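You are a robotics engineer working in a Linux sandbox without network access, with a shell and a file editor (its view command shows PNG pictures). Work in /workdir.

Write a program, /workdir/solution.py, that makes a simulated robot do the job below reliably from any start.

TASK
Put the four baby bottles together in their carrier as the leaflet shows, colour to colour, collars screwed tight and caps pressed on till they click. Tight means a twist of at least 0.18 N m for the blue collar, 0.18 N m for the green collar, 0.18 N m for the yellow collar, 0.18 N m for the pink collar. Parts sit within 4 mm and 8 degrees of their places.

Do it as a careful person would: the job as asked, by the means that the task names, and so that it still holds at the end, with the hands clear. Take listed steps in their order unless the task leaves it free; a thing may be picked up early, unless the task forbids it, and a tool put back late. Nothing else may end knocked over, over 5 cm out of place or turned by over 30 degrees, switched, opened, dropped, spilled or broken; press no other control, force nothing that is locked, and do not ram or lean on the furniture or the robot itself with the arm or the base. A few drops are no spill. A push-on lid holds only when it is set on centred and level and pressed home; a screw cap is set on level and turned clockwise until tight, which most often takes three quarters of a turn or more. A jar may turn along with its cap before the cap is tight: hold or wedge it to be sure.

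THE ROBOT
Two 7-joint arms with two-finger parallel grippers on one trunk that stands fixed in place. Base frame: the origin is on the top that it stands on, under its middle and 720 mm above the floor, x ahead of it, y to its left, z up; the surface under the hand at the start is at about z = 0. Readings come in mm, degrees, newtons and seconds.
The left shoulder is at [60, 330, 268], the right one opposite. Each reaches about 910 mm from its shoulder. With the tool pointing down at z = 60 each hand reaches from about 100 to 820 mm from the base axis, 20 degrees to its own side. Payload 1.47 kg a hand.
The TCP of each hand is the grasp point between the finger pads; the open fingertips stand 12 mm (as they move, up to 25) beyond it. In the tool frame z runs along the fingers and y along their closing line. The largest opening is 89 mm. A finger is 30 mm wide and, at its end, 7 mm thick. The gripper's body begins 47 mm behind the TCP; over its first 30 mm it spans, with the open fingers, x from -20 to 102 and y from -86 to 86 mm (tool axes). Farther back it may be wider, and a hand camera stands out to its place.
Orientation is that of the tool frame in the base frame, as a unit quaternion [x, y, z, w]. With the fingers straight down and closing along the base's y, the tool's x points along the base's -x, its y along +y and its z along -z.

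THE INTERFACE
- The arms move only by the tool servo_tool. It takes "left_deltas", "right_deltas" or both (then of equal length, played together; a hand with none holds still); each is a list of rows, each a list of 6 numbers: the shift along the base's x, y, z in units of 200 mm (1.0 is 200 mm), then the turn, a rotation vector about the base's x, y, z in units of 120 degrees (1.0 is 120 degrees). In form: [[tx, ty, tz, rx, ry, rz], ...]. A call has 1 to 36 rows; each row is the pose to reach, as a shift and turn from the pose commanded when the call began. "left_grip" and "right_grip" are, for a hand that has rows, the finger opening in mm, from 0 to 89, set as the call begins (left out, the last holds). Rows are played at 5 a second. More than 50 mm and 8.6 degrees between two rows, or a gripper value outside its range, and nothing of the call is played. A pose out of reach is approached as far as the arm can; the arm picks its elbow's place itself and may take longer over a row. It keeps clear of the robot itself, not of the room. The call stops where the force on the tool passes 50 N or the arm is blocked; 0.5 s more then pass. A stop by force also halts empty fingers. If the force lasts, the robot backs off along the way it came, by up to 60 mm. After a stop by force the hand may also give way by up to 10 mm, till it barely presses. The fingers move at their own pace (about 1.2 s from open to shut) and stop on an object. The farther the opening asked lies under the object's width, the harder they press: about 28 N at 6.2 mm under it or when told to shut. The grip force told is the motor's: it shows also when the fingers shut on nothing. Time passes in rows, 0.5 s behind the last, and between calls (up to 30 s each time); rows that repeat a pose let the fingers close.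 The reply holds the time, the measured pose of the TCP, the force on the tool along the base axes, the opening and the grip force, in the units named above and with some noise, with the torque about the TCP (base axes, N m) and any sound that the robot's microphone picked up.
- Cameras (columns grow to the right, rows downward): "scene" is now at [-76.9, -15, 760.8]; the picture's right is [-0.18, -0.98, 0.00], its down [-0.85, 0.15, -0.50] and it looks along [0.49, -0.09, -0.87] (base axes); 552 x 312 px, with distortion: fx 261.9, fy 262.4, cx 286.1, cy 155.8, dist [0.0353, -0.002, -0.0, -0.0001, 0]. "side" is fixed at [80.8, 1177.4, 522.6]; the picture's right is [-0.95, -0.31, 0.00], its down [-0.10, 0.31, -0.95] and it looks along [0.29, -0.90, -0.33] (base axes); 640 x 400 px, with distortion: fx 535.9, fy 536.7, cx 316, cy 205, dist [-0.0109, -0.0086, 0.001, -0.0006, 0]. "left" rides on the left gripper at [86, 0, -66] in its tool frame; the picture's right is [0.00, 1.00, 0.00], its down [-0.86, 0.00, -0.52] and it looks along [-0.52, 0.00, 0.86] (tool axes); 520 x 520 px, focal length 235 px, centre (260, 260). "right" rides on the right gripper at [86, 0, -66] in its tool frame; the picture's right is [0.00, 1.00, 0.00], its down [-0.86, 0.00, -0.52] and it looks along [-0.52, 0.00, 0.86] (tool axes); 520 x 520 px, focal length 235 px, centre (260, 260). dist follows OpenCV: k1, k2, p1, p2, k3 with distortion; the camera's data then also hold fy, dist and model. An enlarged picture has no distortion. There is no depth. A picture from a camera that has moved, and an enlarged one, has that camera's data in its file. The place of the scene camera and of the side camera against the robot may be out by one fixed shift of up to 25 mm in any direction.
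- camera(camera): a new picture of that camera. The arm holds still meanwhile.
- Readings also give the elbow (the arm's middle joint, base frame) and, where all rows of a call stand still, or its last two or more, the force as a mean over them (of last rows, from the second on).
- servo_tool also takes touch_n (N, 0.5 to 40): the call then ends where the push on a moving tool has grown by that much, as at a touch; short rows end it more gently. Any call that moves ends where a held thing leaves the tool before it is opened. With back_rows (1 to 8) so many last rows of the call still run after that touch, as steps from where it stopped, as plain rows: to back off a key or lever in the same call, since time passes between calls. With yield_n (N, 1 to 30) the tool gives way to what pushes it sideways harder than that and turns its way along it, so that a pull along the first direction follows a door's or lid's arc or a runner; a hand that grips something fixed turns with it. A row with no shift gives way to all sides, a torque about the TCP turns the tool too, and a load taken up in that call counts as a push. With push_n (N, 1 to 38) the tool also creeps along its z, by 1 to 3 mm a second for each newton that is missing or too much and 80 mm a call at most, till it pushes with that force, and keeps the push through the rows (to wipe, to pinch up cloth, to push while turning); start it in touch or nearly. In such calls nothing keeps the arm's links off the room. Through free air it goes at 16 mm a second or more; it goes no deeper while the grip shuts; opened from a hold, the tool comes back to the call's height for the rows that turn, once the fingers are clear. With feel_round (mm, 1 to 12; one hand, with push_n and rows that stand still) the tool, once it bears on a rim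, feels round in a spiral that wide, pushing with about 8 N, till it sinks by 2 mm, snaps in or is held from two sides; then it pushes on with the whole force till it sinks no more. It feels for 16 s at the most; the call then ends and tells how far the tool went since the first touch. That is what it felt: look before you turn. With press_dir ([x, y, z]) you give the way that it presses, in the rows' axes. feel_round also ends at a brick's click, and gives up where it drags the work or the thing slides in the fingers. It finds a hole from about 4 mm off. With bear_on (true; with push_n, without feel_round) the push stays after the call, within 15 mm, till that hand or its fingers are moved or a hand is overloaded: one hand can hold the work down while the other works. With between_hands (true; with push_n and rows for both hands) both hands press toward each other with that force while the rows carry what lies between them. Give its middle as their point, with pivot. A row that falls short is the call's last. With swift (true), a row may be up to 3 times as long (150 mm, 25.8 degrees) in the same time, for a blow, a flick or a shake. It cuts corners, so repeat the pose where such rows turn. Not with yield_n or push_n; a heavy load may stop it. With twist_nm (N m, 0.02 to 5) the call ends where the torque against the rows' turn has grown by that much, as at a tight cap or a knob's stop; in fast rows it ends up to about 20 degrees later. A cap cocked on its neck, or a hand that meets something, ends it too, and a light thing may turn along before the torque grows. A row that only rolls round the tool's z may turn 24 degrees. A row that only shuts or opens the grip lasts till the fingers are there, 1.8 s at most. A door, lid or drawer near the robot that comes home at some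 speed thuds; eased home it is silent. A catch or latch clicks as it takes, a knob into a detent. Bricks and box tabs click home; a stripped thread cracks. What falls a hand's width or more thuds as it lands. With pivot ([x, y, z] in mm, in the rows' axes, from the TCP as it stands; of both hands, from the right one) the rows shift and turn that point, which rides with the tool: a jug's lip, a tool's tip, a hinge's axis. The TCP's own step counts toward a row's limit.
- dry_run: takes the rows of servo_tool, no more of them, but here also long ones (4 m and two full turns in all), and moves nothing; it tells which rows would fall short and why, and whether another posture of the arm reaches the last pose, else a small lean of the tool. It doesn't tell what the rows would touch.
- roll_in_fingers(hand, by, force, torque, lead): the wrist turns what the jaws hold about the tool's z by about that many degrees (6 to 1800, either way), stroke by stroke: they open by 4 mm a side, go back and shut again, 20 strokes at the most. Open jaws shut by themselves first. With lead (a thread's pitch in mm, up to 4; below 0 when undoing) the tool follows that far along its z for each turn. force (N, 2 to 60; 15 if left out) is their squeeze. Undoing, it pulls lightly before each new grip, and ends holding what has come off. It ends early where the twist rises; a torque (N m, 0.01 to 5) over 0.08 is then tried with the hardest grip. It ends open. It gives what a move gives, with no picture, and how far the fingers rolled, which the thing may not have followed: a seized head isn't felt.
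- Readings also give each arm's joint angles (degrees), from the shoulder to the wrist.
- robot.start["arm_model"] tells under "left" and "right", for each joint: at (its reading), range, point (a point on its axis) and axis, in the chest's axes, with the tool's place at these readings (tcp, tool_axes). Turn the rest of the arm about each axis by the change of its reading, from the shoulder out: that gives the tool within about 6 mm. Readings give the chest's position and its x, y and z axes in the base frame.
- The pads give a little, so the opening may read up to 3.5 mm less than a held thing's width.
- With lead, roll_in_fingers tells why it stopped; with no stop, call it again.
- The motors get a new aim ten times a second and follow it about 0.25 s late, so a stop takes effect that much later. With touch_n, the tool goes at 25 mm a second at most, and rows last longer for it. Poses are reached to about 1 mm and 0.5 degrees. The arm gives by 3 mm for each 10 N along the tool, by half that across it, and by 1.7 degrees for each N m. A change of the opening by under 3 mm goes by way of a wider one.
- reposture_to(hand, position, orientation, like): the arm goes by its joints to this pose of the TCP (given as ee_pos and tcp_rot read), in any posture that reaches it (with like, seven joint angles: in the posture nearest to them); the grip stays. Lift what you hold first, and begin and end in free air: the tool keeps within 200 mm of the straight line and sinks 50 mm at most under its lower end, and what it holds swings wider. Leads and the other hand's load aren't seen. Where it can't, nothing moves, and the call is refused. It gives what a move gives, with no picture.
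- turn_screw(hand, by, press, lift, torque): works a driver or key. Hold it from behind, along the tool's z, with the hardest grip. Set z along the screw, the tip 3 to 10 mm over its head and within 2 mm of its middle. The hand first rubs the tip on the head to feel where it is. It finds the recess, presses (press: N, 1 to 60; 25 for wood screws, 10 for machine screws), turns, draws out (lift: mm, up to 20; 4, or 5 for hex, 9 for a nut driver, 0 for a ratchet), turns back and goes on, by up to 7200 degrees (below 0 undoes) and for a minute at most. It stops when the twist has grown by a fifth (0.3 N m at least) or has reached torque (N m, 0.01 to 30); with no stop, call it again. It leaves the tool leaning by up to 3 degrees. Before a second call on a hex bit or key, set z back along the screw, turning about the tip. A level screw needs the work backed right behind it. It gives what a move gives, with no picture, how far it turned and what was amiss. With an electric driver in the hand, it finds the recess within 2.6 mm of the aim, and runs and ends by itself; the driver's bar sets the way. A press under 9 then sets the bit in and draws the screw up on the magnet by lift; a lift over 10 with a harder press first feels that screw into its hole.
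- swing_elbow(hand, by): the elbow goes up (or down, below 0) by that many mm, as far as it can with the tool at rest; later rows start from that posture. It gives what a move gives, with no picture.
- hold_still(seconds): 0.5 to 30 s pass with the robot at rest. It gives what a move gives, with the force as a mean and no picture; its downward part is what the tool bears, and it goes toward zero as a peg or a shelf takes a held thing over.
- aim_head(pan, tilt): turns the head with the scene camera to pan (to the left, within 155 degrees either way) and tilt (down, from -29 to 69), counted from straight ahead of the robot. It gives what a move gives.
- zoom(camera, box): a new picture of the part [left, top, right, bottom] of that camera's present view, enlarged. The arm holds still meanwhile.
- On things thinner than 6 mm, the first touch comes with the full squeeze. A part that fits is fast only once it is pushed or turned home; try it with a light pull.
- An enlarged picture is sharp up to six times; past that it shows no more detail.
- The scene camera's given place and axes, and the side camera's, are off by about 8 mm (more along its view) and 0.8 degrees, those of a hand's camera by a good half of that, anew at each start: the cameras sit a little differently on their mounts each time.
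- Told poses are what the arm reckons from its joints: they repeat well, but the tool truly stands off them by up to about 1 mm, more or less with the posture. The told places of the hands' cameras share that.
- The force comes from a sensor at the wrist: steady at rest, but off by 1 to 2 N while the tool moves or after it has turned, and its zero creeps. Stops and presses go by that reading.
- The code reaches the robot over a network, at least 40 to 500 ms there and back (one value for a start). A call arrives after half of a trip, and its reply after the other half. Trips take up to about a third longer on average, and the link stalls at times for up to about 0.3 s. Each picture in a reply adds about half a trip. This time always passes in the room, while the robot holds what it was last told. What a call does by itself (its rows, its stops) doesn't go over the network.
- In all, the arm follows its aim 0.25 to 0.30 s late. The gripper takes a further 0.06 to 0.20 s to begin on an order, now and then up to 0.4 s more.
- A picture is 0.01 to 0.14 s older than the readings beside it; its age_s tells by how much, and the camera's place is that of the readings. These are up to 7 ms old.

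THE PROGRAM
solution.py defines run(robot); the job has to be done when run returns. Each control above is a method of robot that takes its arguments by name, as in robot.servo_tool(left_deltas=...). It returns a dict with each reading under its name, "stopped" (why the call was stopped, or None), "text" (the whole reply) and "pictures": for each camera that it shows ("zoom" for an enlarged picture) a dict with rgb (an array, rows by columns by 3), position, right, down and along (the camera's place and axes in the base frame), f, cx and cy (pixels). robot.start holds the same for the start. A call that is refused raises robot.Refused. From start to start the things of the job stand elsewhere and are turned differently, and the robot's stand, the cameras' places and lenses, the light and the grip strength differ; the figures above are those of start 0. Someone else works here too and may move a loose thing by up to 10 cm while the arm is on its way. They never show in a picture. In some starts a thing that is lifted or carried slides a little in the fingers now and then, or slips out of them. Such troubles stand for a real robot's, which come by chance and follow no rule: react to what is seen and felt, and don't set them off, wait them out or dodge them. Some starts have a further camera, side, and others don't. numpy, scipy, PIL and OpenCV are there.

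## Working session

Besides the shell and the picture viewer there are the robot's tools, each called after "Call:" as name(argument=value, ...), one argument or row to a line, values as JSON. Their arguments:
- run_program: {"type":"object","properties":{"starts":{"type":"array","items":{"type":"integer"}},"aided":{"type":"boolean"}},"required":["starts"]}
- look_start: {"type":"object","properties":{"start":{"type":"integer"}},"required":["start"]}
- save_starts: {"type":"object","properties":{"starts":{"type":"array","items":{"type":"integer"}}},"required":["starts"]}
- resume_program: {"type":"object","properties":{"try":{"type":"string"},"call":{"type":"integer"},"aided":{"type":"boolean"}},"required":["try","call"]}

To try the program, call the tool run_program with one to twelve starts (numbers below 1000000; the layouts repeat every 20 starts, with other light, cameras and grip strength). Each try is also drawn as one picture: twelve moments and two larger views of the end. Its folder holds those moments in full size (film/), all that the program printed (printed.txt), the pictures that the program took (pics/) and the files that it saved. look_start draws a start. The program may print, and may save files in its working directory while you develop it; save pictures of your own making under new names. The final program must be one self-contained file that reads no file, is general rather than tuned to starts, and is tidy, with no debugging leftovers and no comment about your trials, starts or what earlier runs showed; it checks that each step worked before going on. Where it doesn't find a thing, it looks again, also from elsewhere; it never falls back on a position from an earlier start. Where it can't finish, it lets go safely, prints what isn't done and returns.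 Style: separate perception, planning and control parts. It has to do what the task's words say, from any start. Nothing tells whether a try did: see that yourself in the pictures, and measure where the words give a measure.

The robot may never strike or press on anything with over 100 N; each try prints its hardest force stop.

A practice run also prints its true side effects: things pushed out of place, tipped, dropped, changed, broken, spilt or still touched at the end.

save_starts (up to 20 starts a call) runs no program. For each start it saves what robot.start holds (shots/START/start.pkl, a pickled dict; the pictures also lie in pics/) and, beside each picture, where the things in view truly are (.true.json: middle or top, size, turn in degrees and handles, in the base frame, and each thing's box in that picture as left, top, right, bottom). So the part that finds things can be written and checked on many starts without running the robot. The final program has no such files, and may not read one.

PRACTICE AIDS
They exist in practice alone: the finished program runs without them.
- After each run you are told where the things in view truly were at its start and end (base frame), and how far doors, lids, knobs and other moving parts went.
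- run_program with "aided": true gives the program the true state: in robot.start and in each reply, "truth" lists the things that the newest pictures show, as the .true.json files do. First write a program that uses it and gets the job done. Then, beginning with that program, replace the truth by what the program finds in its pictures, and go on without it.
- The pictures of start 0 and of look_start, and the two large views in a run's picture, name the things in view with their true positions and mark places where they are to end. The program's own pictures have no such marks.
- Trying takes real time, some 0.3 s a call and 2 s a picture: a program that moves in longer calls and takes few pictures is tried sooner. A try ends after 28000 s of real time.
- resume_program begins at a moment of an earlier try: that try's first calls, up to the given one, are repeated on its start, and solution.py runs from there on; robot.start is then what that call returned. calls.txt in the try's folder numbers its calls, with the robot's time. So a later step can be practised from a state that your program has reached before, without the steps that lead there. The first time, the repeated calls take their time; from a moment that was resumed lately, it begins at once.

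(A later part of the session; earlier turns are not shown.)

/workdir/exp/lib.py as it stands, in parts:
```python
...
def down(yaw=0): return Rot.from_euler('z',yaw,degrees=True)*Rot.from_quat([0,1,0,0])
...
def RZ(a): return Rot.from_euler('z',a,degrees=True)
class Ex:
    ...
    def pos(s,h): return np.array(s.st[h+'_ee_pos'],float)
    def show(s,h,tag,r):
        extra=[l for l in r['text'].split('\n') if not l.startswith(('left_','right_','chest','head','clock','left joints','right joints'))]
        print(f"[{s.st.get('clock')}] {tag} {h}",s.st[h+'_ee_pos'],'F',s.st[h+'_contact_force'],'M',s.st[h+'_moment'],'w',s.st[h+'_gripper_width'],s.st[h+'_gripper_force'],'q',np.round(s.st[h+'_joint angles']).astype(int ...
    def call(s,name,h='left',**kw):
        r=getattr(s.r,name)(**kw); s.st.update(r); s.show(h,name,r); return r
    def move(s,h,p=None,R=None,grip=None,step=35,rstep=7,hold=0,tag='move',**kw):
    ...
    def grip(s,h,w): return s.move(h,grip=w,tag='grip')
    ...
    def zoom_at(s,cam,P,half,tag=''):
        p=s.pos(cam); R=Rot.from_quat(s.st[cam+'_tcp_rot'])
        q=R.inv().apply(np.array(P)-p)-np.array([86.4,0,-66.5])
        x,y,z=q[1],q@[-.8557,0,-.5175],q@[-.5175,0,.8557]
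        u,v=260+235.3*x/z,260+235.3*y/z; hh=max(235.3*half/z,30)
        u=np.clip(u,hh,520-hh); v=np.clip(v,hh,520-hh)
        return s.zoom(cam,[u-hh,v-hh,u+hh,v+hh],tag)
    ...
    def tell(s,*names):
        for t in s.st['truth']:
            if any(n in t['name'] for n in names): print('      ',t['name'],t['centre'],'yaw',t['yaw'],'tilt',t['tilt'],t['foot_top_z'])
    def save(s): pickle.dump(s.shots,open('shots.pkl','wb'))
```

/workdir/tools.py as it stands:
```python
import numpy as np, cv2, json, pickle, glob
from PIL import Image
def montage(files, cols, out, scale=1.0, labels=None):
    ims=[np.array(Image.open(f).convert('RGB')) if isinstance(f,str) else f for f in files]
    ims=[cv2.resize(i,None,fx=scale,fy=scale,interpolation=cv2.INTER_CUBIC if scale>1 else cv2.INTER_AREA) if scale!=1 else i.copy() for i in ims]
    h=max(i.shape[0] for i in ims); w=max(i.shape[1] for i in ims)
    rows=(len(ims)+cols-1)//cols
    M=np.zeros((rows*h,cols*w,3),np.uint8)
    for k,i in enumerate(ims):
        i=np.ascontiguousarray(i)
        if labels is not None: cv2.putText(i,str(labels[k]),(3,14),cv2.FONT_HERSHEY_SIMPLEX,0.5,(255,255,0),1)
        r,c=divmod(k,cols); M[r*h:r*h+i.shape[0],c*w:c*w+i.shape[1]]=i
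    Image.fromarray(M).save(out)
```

Call:
run_program(
  starts=[0],
  aided=true,
)

```text
start 0: the program ran to its end; ended at 82 s after 58 calls; force stops 0; side effects: bb green collar is still touched; picture: runs/004_start0/film.png
truly, at the start (base frame, mm): bottle carrier middle [370.0, -70.0, 15.0], turned -90.0 degrees; blue baby bottle middle [433.0, 233.0, 63.0], turned -89.0 degrees; rubber teat middle [249.0, 60.0, 22.0], turned 76.0 degrees; green baby bottle middle [481.0, 27.0, 55.0], turned -108.0 degrees; rubber teat middle [351.0, 149.0, 30.0], turned 91.0 degrees; yellow baby bottle middle [618.0, 416.0, 55.0], turned -140.0 degrees; rubber teat middle [613.0, 254.0, 22.0], turned 170.0 degrees; pink baby bottle middle [526.0, 253.0, 55.0], turned 10.0 degrees; rubber teat middle [190.0, 335.0, 22.0], turned -169.0 degrees; blue collar middle [476.0, -314.0, 18.0], turned -9.0 degrees; blue bottle cap middle [578.0, -418.0, 23.0], turned -44.0 degrees; green collar middle [363.0, -617.0, 10.0], turned -90.0 degrees; green bottle cap middle [470.0, -147.0, 23.0], turned -23.0 degrees; yellow collar middle [289.0, -463.0, 18.0], turned 90.0 degrees; yellow bottle cap middle [413.0, -395.0, 31.0], turned -31.0 degrees; pink collar middle [172.0, -232.0, 10.0], turned 49.0 degrees
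truly, at the end (base frame, mm): bottle carrier middle [370.0, -70.0, 15.0], turned -90.0 degrees; blue baby bottle middle [433.0, 233.0, 63.0], turned -89.0 degrees; rubber teat middle [373.0, -30.0, 133.0], turned 76.0 degrees; green baby bottle middle [374.0, -30.0, 63.0], turned -108.0 degrees; rubber teat middle [351.0, 149.0, 30.0], turned 91.0 degrees; yellow baby bottle middle [618.0, 416.0, 55.0], turned -140.0 degrees; rubber teat middle [613.0, 254.0, 22.0], turned 170.0 degrees; pink baby bottle middle [526.0, 253.0, 55.0], turned 10.0 degrees; rubber teat middle [190.0, 335.0, 22.0], turned -169.0 degrees; blue collar middle [476.0, -314.0, 18.0], turned -9.0 degrees; blue bottle cap middle [578.0, -418.0, 23.0], turned -44.0 degrees; green collar middle [373.0, -29.0, 176.0], turned -36.0 degrees; green bottle cap middle [470.0, -147.0, 23.0], turned -23.0 degrees; yellow collar middle [289.0, -463.0, 18.0], turned 90.0 degrees; yellow bottle cap middle [413.0, -395.0, 31.0], turned -31.0 degrees; pink collar middle [172.0, -232.0, 10.0], turned 49.0 degrees
 []
       rubber teat [373.0, -30.0, 133.0] yaw 76.0 tilt 0 [111.0, 155.0]
       green baby bottle [374.0, -30.0, 63.0] yaw -108.0 tilt 0 [8.0, 118.0]
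       rubber teat [351.0, 149.0, 30.0] yaw 91.0 tilt 0 [8.0, 52.0]
       rubber teat [613.0, 254.0, 22.0] yaw 170.0 tilt 0 [0.0, 44.0]
       rubber teat [190.0, 335.0, 22.0] yaw -169.0 tilt 0 [0.0, 44.0]
[55.7] move left [372.7, -29.0, 185.0] F [0.0, -0.2, -0.3] M [0.04, -0.01, 0.0] w 60.3 0.1 q [31, 4, 18, 120, -2, 56, -130] None []
[58.6] move left [379.9, 300.5, 299.6] F [-0.2, -0.3, 0.1] M [0.05, -0.02, 0.0] w 60.3 0.1 q [16, -31, -9, 134, -5, 78, -170] None []
[62.0] move right [199.9, -100.1, 199.4] F [0.5, -0.2, -0.9] M [0.04, 0.09, 0.0] w 88.8 0.0 q [42, -42, 15, 156, 11, 65, -41] None []
[63.8] move right [189.6, -90.2, 20.2] F [0.3, -0.3, -1.4] M [0.05, 0.05, -0.01] w 88.8 0.0 q [40, -8, 24, 169, 11, 19, -36] None []
[65.8] move right [199.3, -100.9, 199.9] F [0.1, -0.3, -1.2] M [0.04, 0.04, -0.02] w 88.8 0.0 q [42, -42, 15, 156, 11, 65, -41] None []
[69.7] move right [363.4, -617.2, 200.6] F [0.5, -0.2, -0.4] M [0.04, 0.07, -0.02] w 88.8 0.0 q [38, -33, -72, 128, -34, 67, -136] None []
[71.1] move right [362.6, -616.4, 70.3] F [0.1, -0.1, -0.6] M [0.02, 0.03, -0.02] w 88.8 0.1 q [58, -30, -102, 137, -43, 46, -132] None []
[72.2] move right [363.4, -617.2, 25.0] F [0.5, -0.1, -0.8] M [0.01, 0.08, -0.02] w 88.8 0.0 q [68, -34, -114, 136, -51, 41, -127] None []
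[74.4] grip right [362.9, -616.4, 24.5] F [0.1, -0.2, -0.7] M [0.06, 0.03, -0.01] w 50.0 27.8 q [68, -34, -114, 136, -52, 41, -127] None []
[76.3] move right [362.5, -616.6, 229.4] F [0.2, 0.2, -0.9] M [-0.01, 0.03, 0.0] w 49.6 26.7 q [35, -33, -68, 126, -32, 71, -137] None []
[80.6] move right [372.5, -28.8, 229.5] F [0.0, -0.7, 0.2] M [0.12, 0.02, 0.0] w 49.6 26.7 q [69, -7, -24, 124, -3, 63, -133] None []
[81.6] move right [372.8, -29.0, 190.5] F [-0.9, 0.0, 1.2] M [0.01, -0.13, -0.01] w 49.6 27.0 q [68, -5, -24, 128, -2, 56, -134] None []
       rubber teat [373.0, -30.0, 133.0] yaw 76.0 tilt 0 [111.0, 155.0]
       green baby bottle [374.0, -30.0, 63.0] yaw -108.0 tilt 0 [8.0, 118.0]
       rubber teat [351.0, 149.0, 30.0] yaw 91.0 tilt 0 [8.0, 52.0]
       rubber teat [613.0, 254.0, 22.0] yaw 170.0 tilt 0 [0.0, 44.0]
       rubber teat [190.0, 335.0, 22.0] yaw -169.0 tilt 0 [0.0, 44.0]
       green collar [373.0, -29.0, 176.0] yaw -36.0 tilt 0 [166.0, 186.0]
       green bottle cap [470.0, -147.0, 23.0] yaw -23.0 tilt 0 [0.0, 46.0]
```

```bash
cd /workdir; R=$(ls -d runs/* | tail -1); cut -c1-260 $R/printed.txt | grep -v 'teat \[\(351\|613\|190\)'; tail -2 $R/calls.txt; python3 -c "
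from tools import *
S=pickle.load(open('$R/shots.pkl','rb'))
montage([s['rgb'] for s in S],4,'view/a.png',0.85,[s['tag'] for s in S])
"
```

```text
[2.2] move right [380.1, -400.7, 299.9] F [-0.2, 0.0, 0.1] M [0.0, -0.02, -0.01] w 88.8 0.1 q [51, -47, -44, 131, -31, 88, -161] None []
[5.4] move left [240.4, -20.1, 200.4] F [-0.6, 0.1, 0.2] M [-0.08, -0.04, -0.05] w 88.8 0.1 q [40, -14, 22, 135, 6, 58, -32] None []
[7.2] move left [239.7, -50.1, 19.9] F [-0.7, -0.1, 0.0] M [-0.03, -0.03, -0.05] w 88.8 0.1 q [42, 16, 22, 139, -12, 27, -16] None []
[9.3] move left [240.1, -49.9, 199.6] F [-0.8, 0.2, -0.5] M [-0.08, -0.05, -0.05] w 88.8 0.1 q [39, -8, 25, 130, 4, 58, -29] None []
[12.5] move left [481.3, 26.7, 200.0] F [-0.2, 0.1, -0.5] M [-0.02, -0.03, 0.01] w 88.8 0.1 q [25, 11, 11, 108, -2, 61, -143] None []
[13.7] move left [481.3, 27.1, 115.9] F [0.0, -0.1, 0.1] M [0.01, 0.01, 0.0] w 88.8 0.0 q [25, 17, 11, 115, -4, 48, -141] None []
[16.1] grip left [481.1, 27.2, 116.4] F [-0.4, 0.4, 1.3] M [-0.06, -0.06, -0.01] w 35.1 25.1 q [25, 17, 11, 115, -4, 48, -141] None []
[17.1] move left [480.2, 27.2, 169.1] F [0.0, 0.3, -1.2] M [-0.05, 0.01, -0.01] w 35.1 25.4 q [24, 13, 12, 111, -3, 56, -142] None []
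[18.5] move left [372.2, -29.5, 170.1] F [0.1, -0.1, -1.2] M [0.02, 0.01, 0.0] w 35.1 25.1 q [31, 5, 18, 121, -2, 54, -129] None []
[19.3] move left [372.3, -29.0, 156.0] F [-0.4, 0.2, -0.9] M [-0.02, -0.05, 0.0] w 35.1 25.1 q [31, 6, 18, 122, -2, 52, -129] None []
       green baby bottle [373.0, -29.0, 95.0] yaw -108.0 tilt 0 [40.0, 150.0]
[21.3] move left [373.0, -29.6, 145.6] F [0.0, 0.3, -0.3] M [-0.05, -0.01, 0.0] w 35.1 25.1 q [31, 7, 18, 123, -3, 50, -129] None []
[22.7] move left [373.0, -29.6, 140.0] F [0.3, 0.0, -0.4] M [0.01, 0.06, 0.0] w 35.1 24.8 q [31, 8, 18, 123, -3, 49, -129] None []
[24.1] move left [372.6, -29.2, 133.9] F [0.1, -0.3, -0.5] M [0.04, 0.02, 0.0] w 35.1 24.9 q [31, 8, 18, 124, -4, 48, -128] None []
[25.7] move left [372.8, -29.3, 127.8] F [0.1, 0.2, -0.6] M [-0.03, 0.01, 0.0] w 35.1 24.8 q [31, 9, 18, 124, -4, 48, -128] None []
[27.1] move left [372.9, -29.7, 124.2] F [0.1, -0.5, 0.3] M [0.03, -0.02, 0.0] w 35.1 25.6 q [31, 10, 18, 124, -4, 47, -128] None []
[28.5] move left [373.4, -29.9, 124.1] F [-1.7, 0.6, 7.1] M [0.07, 0.09, 0.0] w 35.1 24.8 q [31, 10, 18, 124, -4, 47, -128] None []
[29.8] move left [373.6, -30.0, 124.4] F [-1.6, 1.4, 10.4] M [0.12, 0.15, 0.0] w 35.1 25.1 q [31, 10, 18, 124, -4, 47, -128] None []
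       bottle carrier [370.0, -70.0, 15.0] yaw -90.0 tilt 0 [0.0, 30.0]
       green baby bottle [374.0, -30.0, 63.0] yaw -108.0 tilt 0 [8.0, 118.0]
[31.4] grip left [373.4, -29.7, 124.5] F [0.0, -0.1, -0.1] M [0.01, 0.0, 0.0] w 59.6 0.0 q [31, 10, 18, 124, -4, 47, -128] None []
       bottle carrier [370.0, -70.0, 15.0] yaw -90.0 tilt 0 [0.0, 30.0]
       green baby bottle [374.0, -30.0, 63.0] yaw -108.0 tilt 0 [8.0, 118.0]
[32.4] move left [373.1, -29.4, 170.2] F [-0.3, 0.2, 0.0] M [-0.02, -0.04, -0.02] w 59.6 0.1 q [31, 5, 19, 121, -2, 54, -129] None []
[34.3] move left [249.4, 60.2, 199.3] F [0.0, -0.1, 0.0] M [0.01, 0.01, -0.01] w 59.6 0.1 q [35, -27, 18, 146, 10, 60, -133] None []
[35.7] move left [248.9, 59.8, 60.2] F [-0.6, 0.4, 0.1] M [-0.06, -0.08, -0.01] w 59.6 0.0 q [34, -8, 22, 157, 6, 30, -129] None []
[36.5] move left [248.8, 59.8, 36.0] F [-0.1, 0.1, 0.2] M [-0.03, -0.01, 0.0] w 59.6 0.1 q [33, -2, 23, 158, 2, 25, -126] None []
[37.9] grip left [249.2, 60.1, 35.8] F [0.0, -0.1, 0.2] M [0.01, 0.01, 0.0] w 26.3 27.8 q [33, -2, 23, 158, 2, 24, -126] None []
[39.5] move left [249.0, 60.2, 200.1] F [0.2, 0.2, -0.2] M [-0.04, 0.04, 0.0] w 26.3 28.2 q [36, -27, 18, 146, 9, 60, -133] None []
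[41.2] move left [373.0, -29.2, 199.3] F [-0.7, 0.2, 0.2] M [-0.03, -0.1, 0.01] w 26.3 27.5 q [31, 3, 18, 118, -1, 59, -130] None []
[42.0] move left [372.4, -29.4, 164.6] F [-0.5, -0.3, -0.3] M [0.03, -0.06, 0.01] w 26.3 28.0 q [32, 6, 18, 121, -2, 53, -129] None []
[44.1] move left [372.9, -29.7, 156.3] F [0.0, 0.0, -0.3] M [0.0, 0.01, 0.0] w 26.3 28.0 q [32, 6, 18, 122, -3, 52, -129] None []
[45.5] move left [372.7, -29.5, 152.0] F [0.1, -0.2, -0.2] M [0.03, 0.01, -0.01] w 26.3 27.9 q [32, 7, 18, 122, -3, 51, -129] None []
[46.8] move left [372.7, -29.7, 149.8] F [0.0, -0.2, -0.1] M [0.01, 0.01, 0.0] w 26.3 28.3 q [32, 7, 18, 122, -3, 51, -129] None []
[48.0] move left [372.8, -29.4, 147.9] F [0.0, -0.2, -0.2] M [0.02, 0.0, 0.0] w 26.3 27.6 q [32, 7, 18, 122, -3, 51, -129] None []
[49.2] move left [372.8, -29.7, 146.4] F [-0.1, -0.2, 1.6] M [0.0, -0.01, 0.0] w 26.3 28.0 q [32, 7, 18, 123, -3, 50, -129] None []
[50.4] move left [372.9, -29.9, 146.4] F [-0.5, 0.6, 4.3] M [0.01, 0.06, 0.0] w 26.3 27.8 q [32, 8, 18, 122, -3, 50, -129] None []
[51.6] move left [373.3, -29.9, 146.4] F [-1.5, 0.7, 7.5] M [0.05, 0.13, 0.0] w 26.3 28.1 q [32, 8, 18, 122, -3, 50, -129] None []
[52.9] move left [373.4, -30.2, 146.5] F [-1.3, 1.2, 10.4] M [0.1, 0.16, -0.01] w 26.3 28.3 q [32, 8, 18, 122, -3, 50, -129] None []
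       rubber teat [373.0, -30.0, 133.0] yaw 76.0 tilt 0 [111.0, 154.0]
       green baby bottle [374.0, -30.0, 63.0] yaw -108.0 tilt 0 [8.0, 118.0]
[54.7] grip left [373.3, -30.2, 146.5] F [0.0, -0.1, 0.1] M [0.0, 0.01, -0.01] w 60.3 0.1 q [32, 8, 18, 122, -3, 50, -129] None []
       rubber teat [373.0, -30.0, 133.0] yaw 76.0 tilt 0 [111.0, 155.0]
       green baby bottle [374.0, -30.0, 63.0] yaw -108.0 tilt 0 [8.0, 118.0]
[55.7] move left [372.7, -29.0, 185.0] F [0.0, -0.2, -0.3] M [0.04, -0.01, 0.0] w 60.3 0.1 q [31, 4, 18, 120, -2, 56, -130] None []
[58.6] move left [379.9, 300.5, 299.6] F [-0.2, -0.3, 0.1] M [0.05, -0.02, 0.0] w 60.3 0.1 q [16, -31, -9, 134, -5, 78, -170] None []
[62.0] move right [199.9, -100.1, 199.4] F [0.5, -0.2, -0.9] M [0.04, 0.09, 0.0] w 88.8 0.0 q [42, -42, 15, 156, 11, 65, -41] None []
[63.8] move right [189.6, -90.2, 20.2] F [0.3, -0.3, -1.4] M [0.05, 0.05, -0.01] w 88.8 0.0 q [40, -8, 24, 169, 11, 19, -36] None []
[65.8] move right [199.3, -100.9, 199.9] F [0.1, -0.3, -1.2] M [0.04, 0.04, -0.02] w 88.8 0.0 q [42, -42, 15, 156, 11, 65, -41] None []
[69.7] move right [363.4, -617.2, 200.6] F [0.5, -0.2, -0.4] M [0.04, 0.07, -0.02] w 88.8 0.0 q [38, -33, -72, 128, -34, 67, -136] None []
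[71.1] move right [362.6, -616.4, 70.3] F [0.1, -0.1, -0.6] M [0.02, 0.03, -0.02] w 88.8 0.1 q [58, -30, -102, 137, -43, 46, -132] None []
[72.2] move right [363.4, -617.2, 25.0] F [0.5, -0.1, -0.8] M [0.01, 0.08, -0.02] w 88.8 0.0 q [68, -34, -114, 136, -51, 41, -127] None []
[74.4] grip right [362.9, -616.4, 24.5] F [0.1, -0.2, -0.7] M [0.06, 0.03, -0.01] w 50.0 27.8 q [68, -34, -114, 136, -52, 41, -127] None []
[76.3] move right [362.5, -616.6, 229.4] F [0.2, 0.2, -0.9] M [-0.01, 0.03, 0.0] w 49.6 26.7 q [35, -33, -68, 126, -32, 71, -137] None []
[80.6] move right [372.5, -28.8, 229.5] F [0.0, -0.7, 0.2] M [0.12, 0.02, 0.0] w 49.6 26.7 q [69, -7, -24, 124, -3, 63, -133] None []
[81.6] move right [372.8, -29.0, 190.5] F [-0.9, 0.0, 1.2] M [0.01, -0.13, -0.01] w 49.6 27.0 q [68, -5, -24, 128, -2, 56, -134] None []
       rubber teat [373.0, -30.0, 133.0] yaw 76.0 tilt 0 [111.0, 155.0]
       green baby bottle [374.0, -30.0, 63.0] yaw -108.0 tilt 0 [8.0, 118.0]
       green collar [373.0, -29.0, 176.0] yaw -36.0 tilt 0 [166.0, 186.0]
       green bottle cap [470.0, -147.0, 23.0] yaw -23.0 tilt 0 [0.0, 46.0]
57 81.6 s servo_tool
58 81.7 s zoom
```

View /workdir/view/a.png

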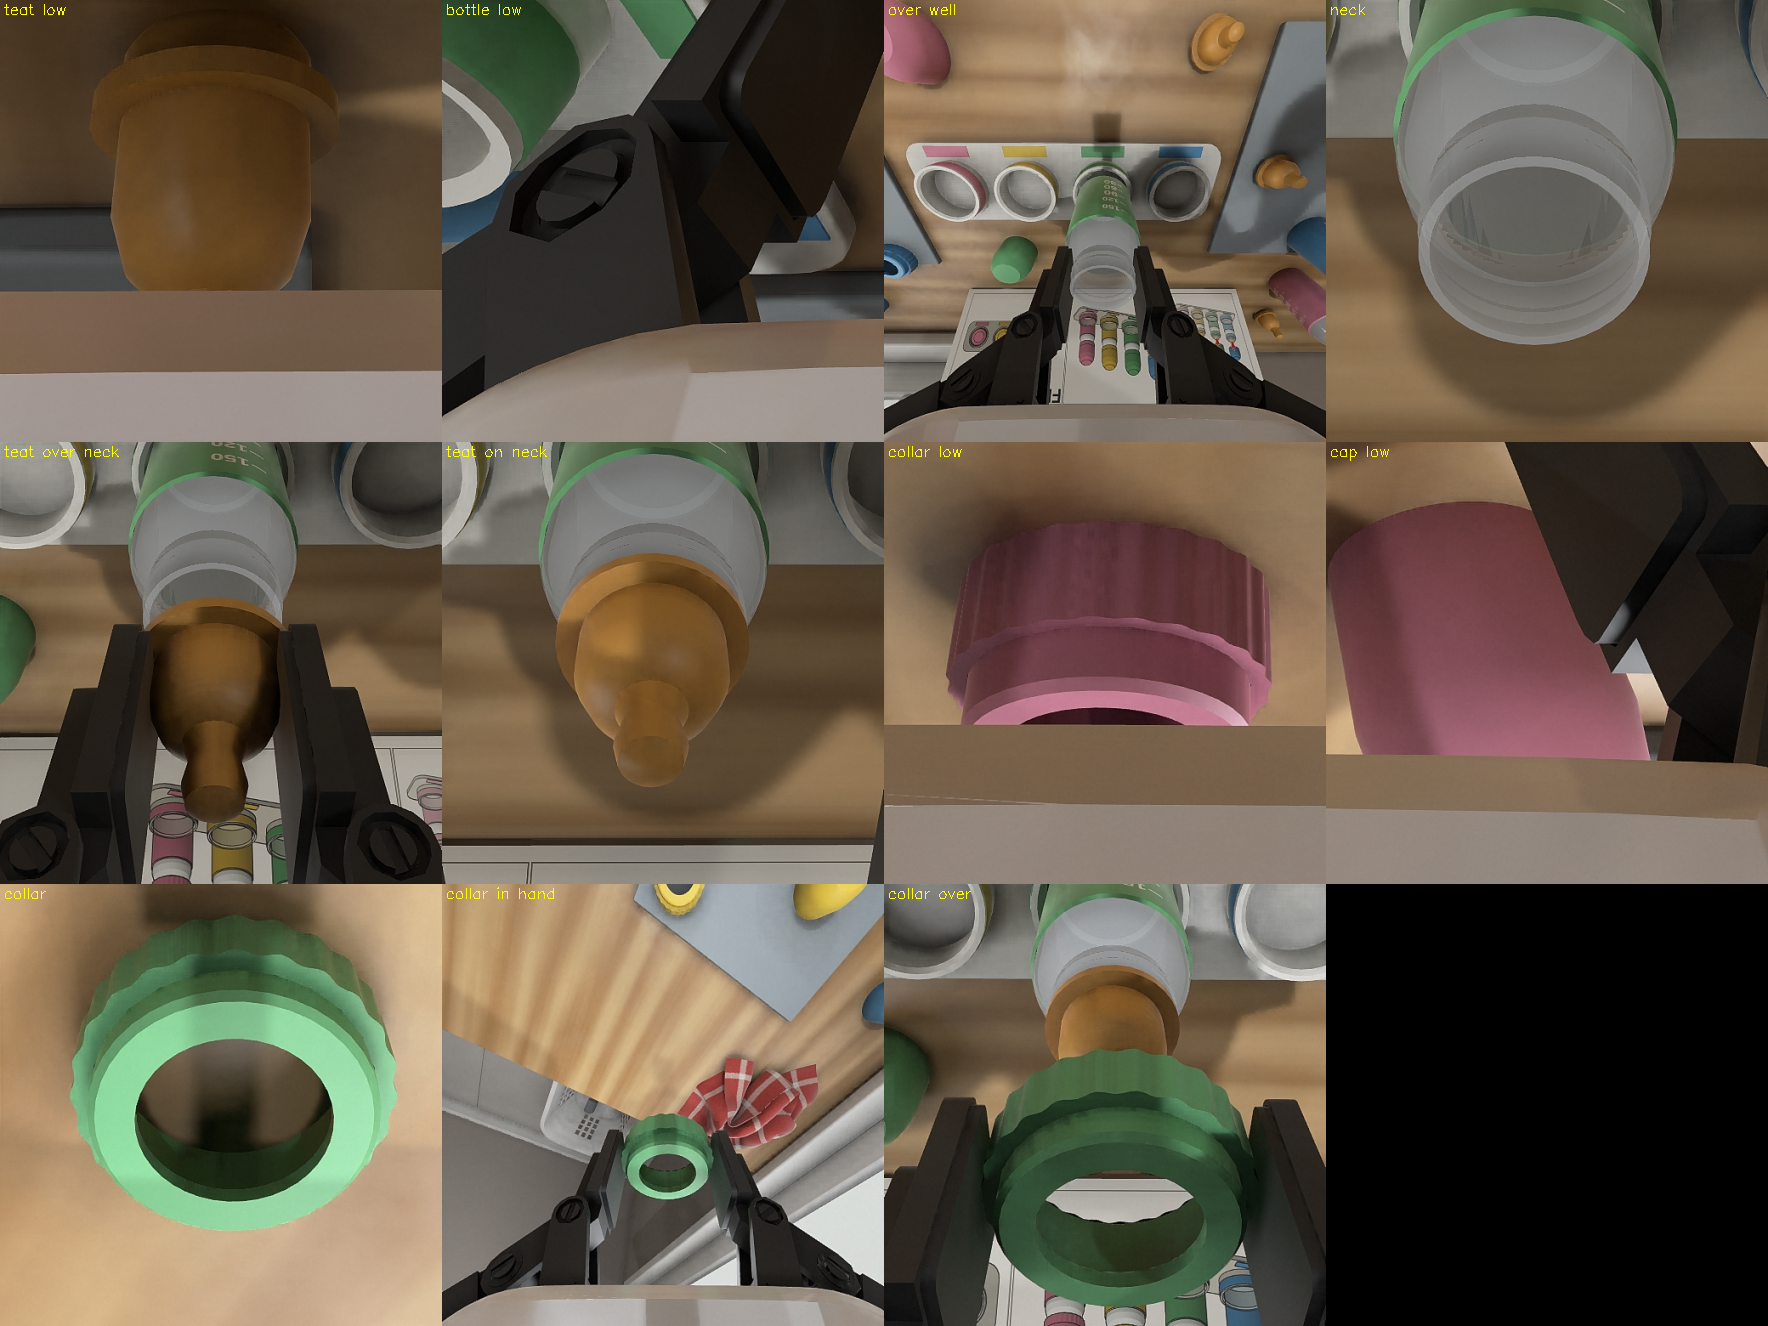

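```bash
cd /workdir; python3 - <<'E'
s=open('exp/lib.py').read()
s=s.replace("""            if any(n in t['name'] for n in names): print(""","""            if any(n in t['name'] for n in names) and (t['centre'][2]>40 or 'carrier' in t['name']): print(""")
s=s.replace("""'q',np.round(s.st[h+'_joint angles']).astype(int).tolist(),""","""'q7',s.st[h+'_joint angles'][6],""")
open('exp/lib.py','w').write(s)
E
cat > exp/e3.py <<'E'
def run(robot):
    e=Ex(robot)
    try: body(e)
    finally: e.save()
def body(e):
    W=np.array([373.3,-29.8,0]); h='right'
    e.move(h,W+[0,0,170],down(0)); e.move(h,W+[0,0,145],step=4,touch_n=5)
    e.move(h,W+[0,0,120],step=2,touch_n=5); e.tell('green','teat')
    e.zoom_at(h,W+[0,0,120],50,'collar on')
    for k in range(8):
        r=e.move(h,R=RZ(-30)*e.cmd[h][1],push_n=8,twist_nm=0.3,hold=2); e.tell('green','teat')
    e.zoom_at(h,W+[0,0,120],50,'collar on')
E
cat exp/lib.py exp/e3.py > solution.py
```

```text
(no output)
```

Call:
resume_program(
  try="runs/004_start0",
  call=58,
  aided=true,
)

```text
start 0: the program ran to its end; ended at 103 s after 13 calls; force stops 0; side effects: bb green collar is still touched; picture: runs/005_start0/film.png
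truly, at the start (base frame, mm): bottle carrier middle [370.0, -70.0, 15.0], turned -90.0 degrees; blue baby bottle middle [433.0, 233.0, 63.0], turned -89.0 degrees; rubber teat middle [249.0, 60.0, 22.0], turned 76.0 degrees; green baby bottle middle [481.0, 27.0, 55.0], turned -108.0 degrees; rubber teat middle [351.0, 149.0, 30.0], turned 91.0 degrees; yellow baby bottle middle [618.0, 416.0, 55.0], turned -140.0 degrees; rubber teat middle [613.0, 254.0, 22.0], turned 170.0 degrees; pink baby bottle middle [526.0, 253.0, 55.0], turned 10.0 degrees; rubber teat middle [190.0, 335.0, 22.0], turned -169.0 degrees; blue collar middle [476.0, -314.0, 18.0], turned -9.0 degrees; blue bottle cap middle [578.0, -418.0, 23.0], turned -44.0 degrees; green collar middle [363.0, -617.0, 10.0], turned -90.0 degrees; green bottle cap middle [470.0, -147.0, 23.0], turned -23.0 degrees; yellow collar middle [289.0, -463.0, 18.0], turned 90.0 degrees; yellow bottle cap middle [413.0, -395.0, 31.0], turned -31.0 degrees; pink collar middle [172.0, -232.0, 10.0], turned 49.0 degrees
truly, at the end (base frame, mm): bottle carrier middle [370.0, -70.0, 15.0], turned -90.0 degrees; blue baby bottle middle [433.0, 233.0, 63.0], turned -89.0 degrees; rubber teat middle [374.0, -27.0, 133.0], turned 72.0 degrees; green baby bottle middle [374.0, -28.0, 63.0], turned -111.0 degrees; rubber teat middle [351.0, 149.0, 30.0], turned 91.0 degrees; yellow baby bottle middle [618.0, 416.0, 55.0], turned -140.0 degrees; rubber teat middle [613.0, 254.0, 22.0], turned 170.0 degrees; pink baby bottle middle [526.0, 253.0, 55.0], turned 10.0 degrees; rubber teat middle [190.0, 335.0, 22.0], turned -169.0 degrees; blue collar middle [476.0, -314.0, 18.0], turned -9.0 degrees; blue bottle cap middle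 [578.0, -418.0, 23.0], turned -44.0 degrees; green collar middle [374.0, -28.0, 119.0], turned 84.0 degrees; green bottle cap middle [470.0, -147.0, 23.0], turned -23.0 degrees; yellow collar middle [289.0, -463.0, 18.0], turned 90.0 degrees; yellow bottle cap middle [413.0, -395.0, 31.0], turned -31.0 degrees; pink collar middle [172.0, -232.0, 10.0], turned 49.0 degrees
111.0, 155.0]
       green baby bottle [374.0, -29.0, 63.0] yaw -109.0 tilt 0 [8.0, 118.0]
       green collar [374.0, -29.0, 121.0] yaw -65.0 tilt 0 [112.0, 131.0]
[90.9] move right [373.6, -28.6, 134.6] F [-2.0, -1.3, 8.5] M [-0.16, 0.33, 0.01] w 49.6 27.2 q7 -76.7 None []
       rubber teat [374.0, -28.0, 133.0] yaw 74.0 tilt 0 [111.0, 155.0]
       green baby bottle [374.0, -29.0, 63.0] yaw -109.0 tilt 0 [8.0, 118.0]
       green collar [374.0, -29.0, 121.0] yaw -95.0 tilt 0 [111.0, 130.0]
[92.9] move right [374.0, -28.2, 134.5] F [-0.6, -1.9, 7.4] M [-0.11, 0.2, 0.0] w 49.6 26.7 q7 -47.0 None []
       rubber teat [374.0, -28.0, 133.0] yaw 74.0 tilt 0 [111.0, 155.0]
       green baby bottle [374.0, -29.0, 63.0] yaw -109.0 tilt 0 [8.0, 118.0]
       green collar [374.0, -28.0, 121.0] yaw -125.0 tilt 0 [111.0, 130.0]
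[94.9] move right [374.1, -28.2, 134.1] F [-0.7, -0.8, 8.0] M [-0.03, 0.24, 0.01] w 49.6 27.1 q7 -16.6 None []
       rubber teat [374.0, -28.0, 133.0] yaw 74.0 tilt 0 [111.0, 155.0]
       green baby bottle [374.0, -29.0, 63.0] yaw -110.0 tilt 0 [8.0, 118.0]
       green collar [374.0, -28.0, 120.0] yaw -155.0 tilt 0 [110.0, 130.0]
[97.0] move right [374.4, -28.6, 133.7] F [-0.3, -1.3, 6.6] M [-0.15, 0.18, 0.0] w 49.6 27.0 q7 13.5 None []
       rubber teat [374.0, -28.0, 133.0] yaw 73.0 tilt 1 [111.0, 155.0]
       green baby bottle [374.0, -29.0, 63.0] yaw -110.0 tilt 1 [8.0, 118.0]
       green collar [374.0, -28.0, 120.0] yaw 174.0 tilt 1 [110.0, 130.0]
[99.0] move right [374.0, -28.4, 133.0] F [-0.9, -2.6, 8.8] M [-0.19, 0.23, 0.01] w 49.6 26.8 q7 43.4 None []
       rubber teat [374.0, -28.0, 133.0] yaw 73.0 tilt 0 [111.0, 155.0]
       green baby bottle [374.0, -29.0, 63.0] yaw -111.0 tilt 0 [8.0, 118.0]
       green collar [374.0, -28.0, 120.0] yaw 144.0 tilt 0 [110.0, 129.0]
[101.0] move right [374.1, -28.7, 132.6] F [-1.5, -2.2, 9.2] M [-0.19, 0.35, 0.02] w 49.6 26.7 q7 73.2 None []
       rubber teat [374.0, -28.0, 133.0] yaw 72.0 tilt 0 [111.0, 155.0]
       green baby bottle [374.0, -29.0, 63.0] yaw -111.0 tilt 0 [8.0, 118.0]
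       green collar [374.0, -28.0, 119.0] yaw 114.0 tilt 0 [110.0, 129.0]
[103.0] move right [374.3, -28.7, 132.4] F [-2.1, -1.9, 9.3] M [-0.15, 0.32, 0.03] w 49.6 27.1 q7 102.9 None []
       rubber teat [374.0, -27.0, 133.0] yaw 72.0 tilt 0 [111.0, 155.0]
       green baby bottle [374.0, -28.0, 63.0] yaw -111.0 tilt 0 [8.0, 118.0]
       green collar [374.0, -28.0, 119.0] yaw 84.0 tilt 0 [109.0, 129.0]
```

```bash
cd /workdir; R=$(ls -d runs/* | tail -1); cut -c1-330 $R/printed.txt ; tail -2 $R/calls.txt
```

```text
[82.5] move right [373.7, -29.9, 170.0] F [-0.7, -0.5, 0.3] M [0.09, -0.08, 0.0] w 49.6 26.8 q7 -135.3 None []
[84.5] move right [374.0, -29.5, 144.8] F [-0.2, 0.3, -0.4] M [-0.06, -0.03, 0.0] w 49.6 26.8 q7 -136.2 None []
[86.7] move right [373.4, -29.4, 135.6] F [0.3, -0.6, 0.4] M [0.03, 0.08, -0.01] w 49.6 26.8 q7 -136.6 stopped in row 8 (right hand): the force on the tool changed by as much as was asked; the commanded pose now lies on the row's line, as far along as the tool got ["stopped in row 8 (right hand): the force on the tool changed by
       rubber teat [374.0, -28.0, 133.0] yaw 75.0 tilt 0 [111.0, 155.0]
       green baby bottle [374.0, -29.0, 63.0] yaw -108.0 tilt 0 [8.0, 118.0]
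       green collar [374.0, -29.0, 122.0] yaw -36.0 tilt 0 [112.0, 131.0]
[88.9] move right [373.8, -28.7, 135.0] F [-2.2, -1.5, 9.4] M [-0.19, 0.19, 0.01] w 49.6 26.9 q7 -106.7 None []
       rubber teat [374.0, -28.0, 133.0] yaw 75.0 tilt 0 [111.0, 155.0]
       green baby bottle [374.0, -29.0, 63.0] yaw -109.0 tilt 0 [8.0, 118.0]
       green collar [374.0, -29.0, 121.0] yaw -65.0 tilt 0 [112.0, 131.0]
[90.9] move right [373.6, -28.6, 134.6] F [-2.0, -1.3, 8.5] M [-0.16, 0.33, 0.01] w 49.6 27.2 q7 -76.7 None []
       rubber teat [374.0, -28.0, 133.0] yaw 74.0 tilt 0 [111.0, 155.0]
       green baby bottle [374.0, -29.0, 63.0] yaw -109.0 tilt 0 [8.0, 118.0]
       green collar [374.0, -29.0, 121.0] yaw -95.0 tilt 0 [111.0, 130.0]
[92.9] move right [374.0, -28.2, 134.5] F [-0.6, -1.9, 7.4] M [-0.11, 0.2, 0.0] w 49.6 26.7 q7 -47.0 None []
       rubber teat [374.0, -28.0, 133.0] yaw 74.0 tilt 0 [111.0, 155.0]
       green baby bottle [374.0, -29.0, 63.0] yaw -109.0 tilt 0 [8.0, 118.0]
       green collar [374.0, -28.0, 121.0] yaw -125.0 tilt 0 [111.0, 130.0]
[94.9] move right [374.1, -28.2, 134.1] F [-0.7, -0.8, 8.0] M [-0.03, 0.24, 0.01] w 49.6 27.1 q7 -16.6 None []
       rubber teat [374.0, -28.0, 133.0] yaw 74.0 tilt 0 [111.0, 155.0]
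       green baby bottle [374.0, -29.0, 63.0] yaw -110.0 tilt 0 [8.0, 118.0]
       green collar [374.0, -28.0, 120.0] yaw -155.0 tilt 0 [110.0, 130.0]
[97.0] move right [374.4, -28.6, 133.7] F [-0.3, -1.3, 6.6] M [-0.15, 0.18, 0.0] w 49.6 27.0 q7 13.5 None []
       rubber teat [374.0, -28.0, 133.0] yaw 73.0 tilt 1 [111.0, 155.0]
       green baby bottle [374.0, -29.0, 63.0] yaw -110.0 tilt 1 [8.0, 118.0]
       green collar [374.0, -28.0, 120.0] yaw 174.0 tilt 1 [110.0, 130.0]
[99.0] move right [374.0, -28.4, 133.0] F [-0.9, -2.6, 8.8] M [-0.19, 0.23, 0.01] w 49.6 26.8 q7 43.4 None []
       rubber teat [374.0, -28.0, 133.0] yaw 73.0 tilt 0 [111.0, 155.0]
       green baby bottle [374.0, -29.0, 63.0] yaw -111.0 tilt 0 [8.0, 118.0]
       green collar [374.0, -28.0, 120.0] yaw 144.0 tilt 0 [110.0, 129.0]
[101.0] move right [374.1, -28.7, 132.6] F [-1.5, -2.2, 9.2] M [-0.19, 0.35, 0.02] w 49.6 26.7 q7 73.2 None []
       rubber teat [374.0, -28.0, 133.0] yaw 72.0 tilt 0 [111.0, 155.0]
       green baby bottle [374.0, -29.0, 63.0] yaw -111.0 tilt 0 [8.0, 118.0]
       green collar [374.0, -28.0, 119.0] yaw 114.0 tilt 0 [110.0, 129.0]
[103.0] move right [374.3, -28.7, 132.4] F [-2.1, -1.9, 9.3] M [-0.15, 0.32, 0.03] w 49.6 27.1 q7 102.9 None []
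       rubber teat [374.0, -27.0, 133.0] yaw 72.0 tilt 0 [111.0, 155.0]
       green baby bottle [374.0, -28.0, 63.0] yaw -111.0 tilt 0 [8.0, 118.0]
       green collar [374.0, -28.0, 119.0] yaw 84.0 tilt 0 [109.0, 129.0]
70 103.0 s servo_tool
71 103.1 s zoom
```

```bash
cd /workdir; cat > exp/e3.py <<'E'
def run(robot):
    e=Ex(robot)
    try: body(e)
    finally: e.save()
def body(e):
    h='right'; W=np.array([374,-28.7,0]); z=e.pos(h)[2]
    e.grip(h,62); e.move(h,W+[0,0,z],down(-120),rstep=20); e.move(h,W+[0,0,z],down(-10),rstep=20); e.call('hold_still',h,seconds=1); e.grip(h,0); e.tell('green')
    for k,(a,p) in enumerate([(20,8)]*6+[(15,15)]*2+[(15,25)]*2+[(15,35)]*3):
        r=e.move(h,R=RZ(-a)*e.cmd[h][1],push_n=p,twist_nm=0.3,hold=3,rstep=5); e.tell('green')
    e.zoom_at(h,W+[0,0,120],50,'collar on')
E
cat exp/lib.py exp/e3.py > solution.py
```

```text
(no output)
```

Call:
resume_program(
  try="runs/005_start0",
  call=70,
  aided=true,
)

```text
start 0: the program ran to its end; ended at 136 s after 19 calls; force stops 0; side effects: bb green is still touched; bb green collar is still touched; picture: runs/006_start0/film.png
truly, at the start (base frame, mm): bottle carrier middle [370.0, -70.0, 15.0], turned -90.0 degrees; blue baby bottle middle [433.0, 233.0, 63.0], turned -89.0 degrees; rubber teat middle [249.0, 60.0, 22.0], turned 76.0 degrees; green baby bottle middle [481.0, 27.0, 55.0], turned -108.0 degrees; rubber teat middle [351.0, 149.0, 30.0], turned 91.0 degrees; yellow baby bottle middle [618.0, 416.0, 55.0], turned -140.0 degrees; rubber teat middle [613.0, 254.0, 22.0], turned 170.0 degrees; pink baby bottle middle [526.0, 253.0, 55.0], turned 10.0 degrees; rubber teat middle [190.0, 335.0, 22.0], turned -169.0 degrees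; blue collar middle [476.0, -314.0, 18.0], turned -9.0 degrees; blue bottle cap middle [578.0, -418.0, 23.0], turned -44.0 degrees; green collar middle [363.0, -617.0, 10.0], turned -90.0 degrees; green bottle cap middle [470.0, -147.0, 23.0], turned -23.0 degrees; yellow collar middle [289.0, -463.0, 18.0], turned 90.0 degrees; yellow bottle cap middle [413.0, -395.0, 31.0], turned -31.0 degrees; pink collar middle [172.0, -232.0, 10.0], turned 49.0 degrees
truly, at the end (base frame, mm): bottle carrier middle [370.0, -70.0, 15.0], turned -90.0 degrees; blue baby bottle middle [433.0, 233.0, 63.0], turned -89.0 degrees; rubber teat middle [379.0, -25.0, 134.0], turned 42.0 degrees; green baby bottle middle [375.0, -28.0, 64.0], turned -142.0 degrees; rubber teat middle [351.0, 149.0, 30.0], turned 91.0 degrees; yellow baby bottle middle [618.0, 416.0, 55.0], turned -140.0 degrees; rubber teat middle [613.0, 254.0, 22.0], turned 170.0 degrees; pink baby bottle middle [526.0, 253.0, 55.0], turned 10.0 degrees; rubber teat middle [190.0, 335.0, 22.0], turned -169.0 degrees; blue collar middle [476.0, -314.0, 18.0], turned -9.0 degrees; blue bottle cap middle [578.0, -418.0, 23.0], turned -44.0 degrees; green collar middle [378.0, -27.0, 118.0], turned -101.0 degrees; green bottle cap middle [470.0, -147.0, 23.0], turned -23.0 degrees; yellow collar middle [289.0, -463.0, 18.0], turned 90.0 degrees; yellow bottle cap middle [413.0, -395.0, 31.0], turned -31.0 degrees; pink collar middle [172.0, -232.0, 10.0], turned 49.0 degrees
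r [375.0, -28.0, 118.0] yaw -50.0 tilt 1 [108.0, 128.0]
[128.6] move right [375.7, -27.5, 122.0] F [-1.6, -2.4, 14.1] M [-0.1, 0.12, -0.03] w 49.2 27.4 q7 23.8 None []
       green baby bottle [375.0, -28.0, 63.0] yaw -116.0 tilt 1 [8.0, 119.0]
       green collar [375.0, -28.0, 117.0] yaw -62.0 tilt 1 [107.0, 127.0]
[131.0] move right [377.6, -27.7, 113.2] F [-2.9, -7.8, 26.7] M [-0.49, 0.22, 0.1] w 48.1 24.3 q7 39.2 None []
       green baby bottle [374.0, -28.0, 63.0] yaw -117.0 tilt 1 [8.0, 118.0]
       green collar [375.0, -28.0, 117.0] yaw -70.0 tilt 1 [107.0, 127.0]
[132.5] move right [377.5, -28.6, 113.2] F [0.4, -0.9, -1.0] M [-0.07, 0.19, 0.02] w 48.1 23.8 q7 51.1 stopped in row 3 (right hand): the torque grew by the amount asked; the commanded pose is now the measured one ['stopped in row 3 (right hand): the torque grew by the amount asked; the commanded pose is now the measured one']
       green baby bottle [374.0, -28.0, 63.0] yaw -125.0 tilt 1 [8.0, 119.0]
       green collar [374.0, -28.0, 118.0] yaw -81.0 tilt 1 [108.0, 128.0]
[133.8] move right [379.5, -29.0, 113.7] F [0.6, -1.1, 0.0] M [-0.14, 0.13, 0.01] w 48.1 23.6 q7 61.2 stopped in row 4 (right hand): the torque grew by the amount asked; the commanded pose is now the measured one ['stopped in row 4 (right hand): the torque grew by the amount asked; the commanded pose is now the measured one']
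       green baby bottle [374.0, -28.0, 64.0] yaw -132.0 tilt 2 [8.0, 120.0]
       green collar [376.0, -28.0, 118.0] yaw -91.0 tilt 2 [107.0, 129.0]
[135.0] move right [380.7, -28.8, 113.9] F [-0.1, -1.7, 0.6] M [-0.14, 0.15, 0.02] w 48.1 24.1 q7 67.6 stopped in row 3 (right hand): the torque grew by the amount asked; the commanded pose is now the measured one ['stopped in row 3 (right hand): the torque grew by the amount asked; the commanded pose is now the measured one']
       green baby bottle [375.0, -28.0, 64.0] yaw -138.0 tilt 3 [7.0, 121.0]
       green collar [377.0, -27.0, 118.0] yaw -97.0 tilt 3 [107.0, 129.0]
[136.2] move right [381.2, -28.7, 114.1] F [0.5, -0.9, 1.0] M [-0.16, 0.19, 0.01] w 48.1 23.8 q7 72.5 stopped in row 3 (right hand): the torque grew by the amount asked; the commanded pose is now the measured one ['stopped in row 3 (right hand): the torque grew by the amount asked; the commanded pose is now the measured one']
       green baby bottle [375.0, -28.0, 64.0] yaw -142.0 tilt 3 [7.0, 121.0]
       green collar [378.0, -27.0, 118.0] yaw -101.0 tilt 3 [107.0, 130.0]
```

```bash
cd /workdir; R=$(ls -d runs/* | tail -1); cut -c1-330 $R/printed.txt | head -30; tail -2 $R/calls.txt
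```

```text
[104.7] grip right [374.2, -29.0, 132.2] F [1.3, 0.0, -2.3] M [0.01, 0.19, 0.01] w 61.4 0.0 q7 103.1 None []
[106.5] move right [373.4, -29.6, 126.8] F [1.3, -0.1, -2.4] M [0.02, 0.19, 0.0] w 61.4 0.1 q7 -17.0 None []
[108.3] move right [372.9, -29.6, 126.7] F [0.0, -0.5, -0.2] M [0.07, 0.01, 0.0] w 61.4 0.0 q7 -126.6 None []
[109.9] hold_still right [372.9, -29.5, 126.5] F [0.5, -0.2, -0.3] M [0.03, 0.08, 0.0] w 61.4 0.0 q7 -126.5 None []
[111.8] grip right [372.9, -29.5, 126.6] F [0.2, -0.2, -0.1] M [0.03, 0.03, 0.01] w 49.6 26.9 q7 -126.5 None []
       green baby bottle [373.0, -29.0, 63.0] yaw -112.0 tilt 0 [8.0, 118.0]
       green collar [373.0, -29.0, 119.0] yaw 84.0 tilt 0 [109.0, 128.0]
[114.0] move right [374.0, -28.7, 126.5] F [-2.4, -1.6, 8.9] M [-0.11, 0.2, 0.01] w 49.6 27.3 q7 -106.5 None []
       green baby bottle [374.0, -29.0, 63.0] yaw -114.0 tilt 0 [8.0, 118.0]
       green collar [374.0, -29.0, 119.0] yaw 64.0 tilt 0 [109.0, 128.0]
[116.0] move right [374.1, -28.5, 126.2] F [-2.1, -1.9, 8.6] M [-0.09, 0.23, 0.0] w 49.6 27.3 q7 -86.6 None []
       green baby bottle [374.0, -29.0, 63.0] yaw -114.0 tilt 0 [8.0, 118.0]
       green collar [374.0, -29.0, 118.0] yaw 45.0 tilt 0 [109.0, 128.0]
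[118.3] move right [373.9, -28.3, 126.0] F [-0.8, -1.4, 7.6] M [-0.15, 0.22, 0.02] w 49.6 27.1 q7 -66.2 None []
       green baby bottle [374.0, -29.0, 63.0] yaw -114.0 tilt 0 [8.0, 118.0]
       green collar [374.0, -29.0, 118.0] yaw 24.0 tilt 0 [109.0, 128.0]
[120.5] move right [373.5, -28.3, 125.5] F [-0.3, -0.5, 6.4] M [-0.06, 0.27, 0.0] w 49.6 26.9 q7 -46.2 None []
       green baby bottle [374.0, -29.0, 63.0] yaw -115.0 tilt 0 [8.0, 118.0]
       green collar [374.0, -29.0, 118.0] yaw 4.0 tilt 0 [108.0, 128.0]
[122.5] move right [373.8, -28.2, 125.2] F [-0.9, -0.9, 8.3] M [-0.11, 0.26, 0.0] w 49.6 27.4 q7 -26.3 None []
       green baby bottle [374.0, -28.0, 63.0] yaw -115.0 tilt 0 [8.0, 118.0]
       green collar [374.0, -28.0, 118.0] yaw -16.0 tilt 0 [108.0, 127.0]
[124.7] move right [374.7, -28.0, 125.3] F [-1.0, -1.9, 8.8] M [-0.11, 0.15, 0.01] w 49.6 26.9 q7 -6.3 None []
       green baby bottle [374.0, -28.0, 63.0] yaw -116.0 tilt 1 [8.0, 118.0]
       green collar [375.0, -28.0, 118.0] yaw -36.0 tilt 1 [108.0, 128.0]
[126.7] move right [375.7, -27.5, 124.6] F [-1.3, -2.5, 14.5] M [-0.03, 0.17, 0.03] w 49.6 26.9 q7 8.4 None []
       green baby bottle [375.0, -28.0, 63.0] yaw -116.0 tilt 1 [8.0, 119.0]
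       green collar [375.0, -28.0, 118.0] yaw -50.0 tilt 1 [108.0, 128.0]
[128.6] move right [375.7, -27.5, 122.0] F [-1.6, -2.4, 14.1] M [-0.1, 0.12, -0.03] w 49.2 27.4 q7 23.8 None []
       green baby bottle [375.0, -28.0, 63.0] yaw -116.0 tilt 1 [8.0, 119.0]
88 136.2 s servo_tool
89 136.2 s zoom
```

```bash
cd /workdir; cat > exp/e3.py <<'E'
def run(robot):
    e=Ex(robot)
    try: body(e)
    finally: e.save()
def body(e):
    h='right'; W=np.array([373.6,-29.2,0]); z=147
    e.grip(h,62); e.move(h,W+[0,0,z]); e.move(h,W+[0,0,z],down(-120),rstep=20); e.move(h,W+[0,0,z],down(-10),rstep=20); e.call('hold_still',h,seconds=1); e.grip(h,0); e.tell('green')
    e.zoom_at(h,W+[0,0,120],50,'collar on')
    for k,(a,p) in enumerate([(0,12),(60,12),(40,20)]+[(10,20)]*6+[(10,30)]*2+[(10,38)]*2):
        r=e.move(h,R=RZ(-a)*e.cmd[h][1],push_n=p,hold=3,rstep=7); e.tell('green')
    e.zoom_at(h,W+[0,0,120],50,'collar on')
E
cat exp/lib.py exp/e3.py > solution.py
```

```text
(no output)
```

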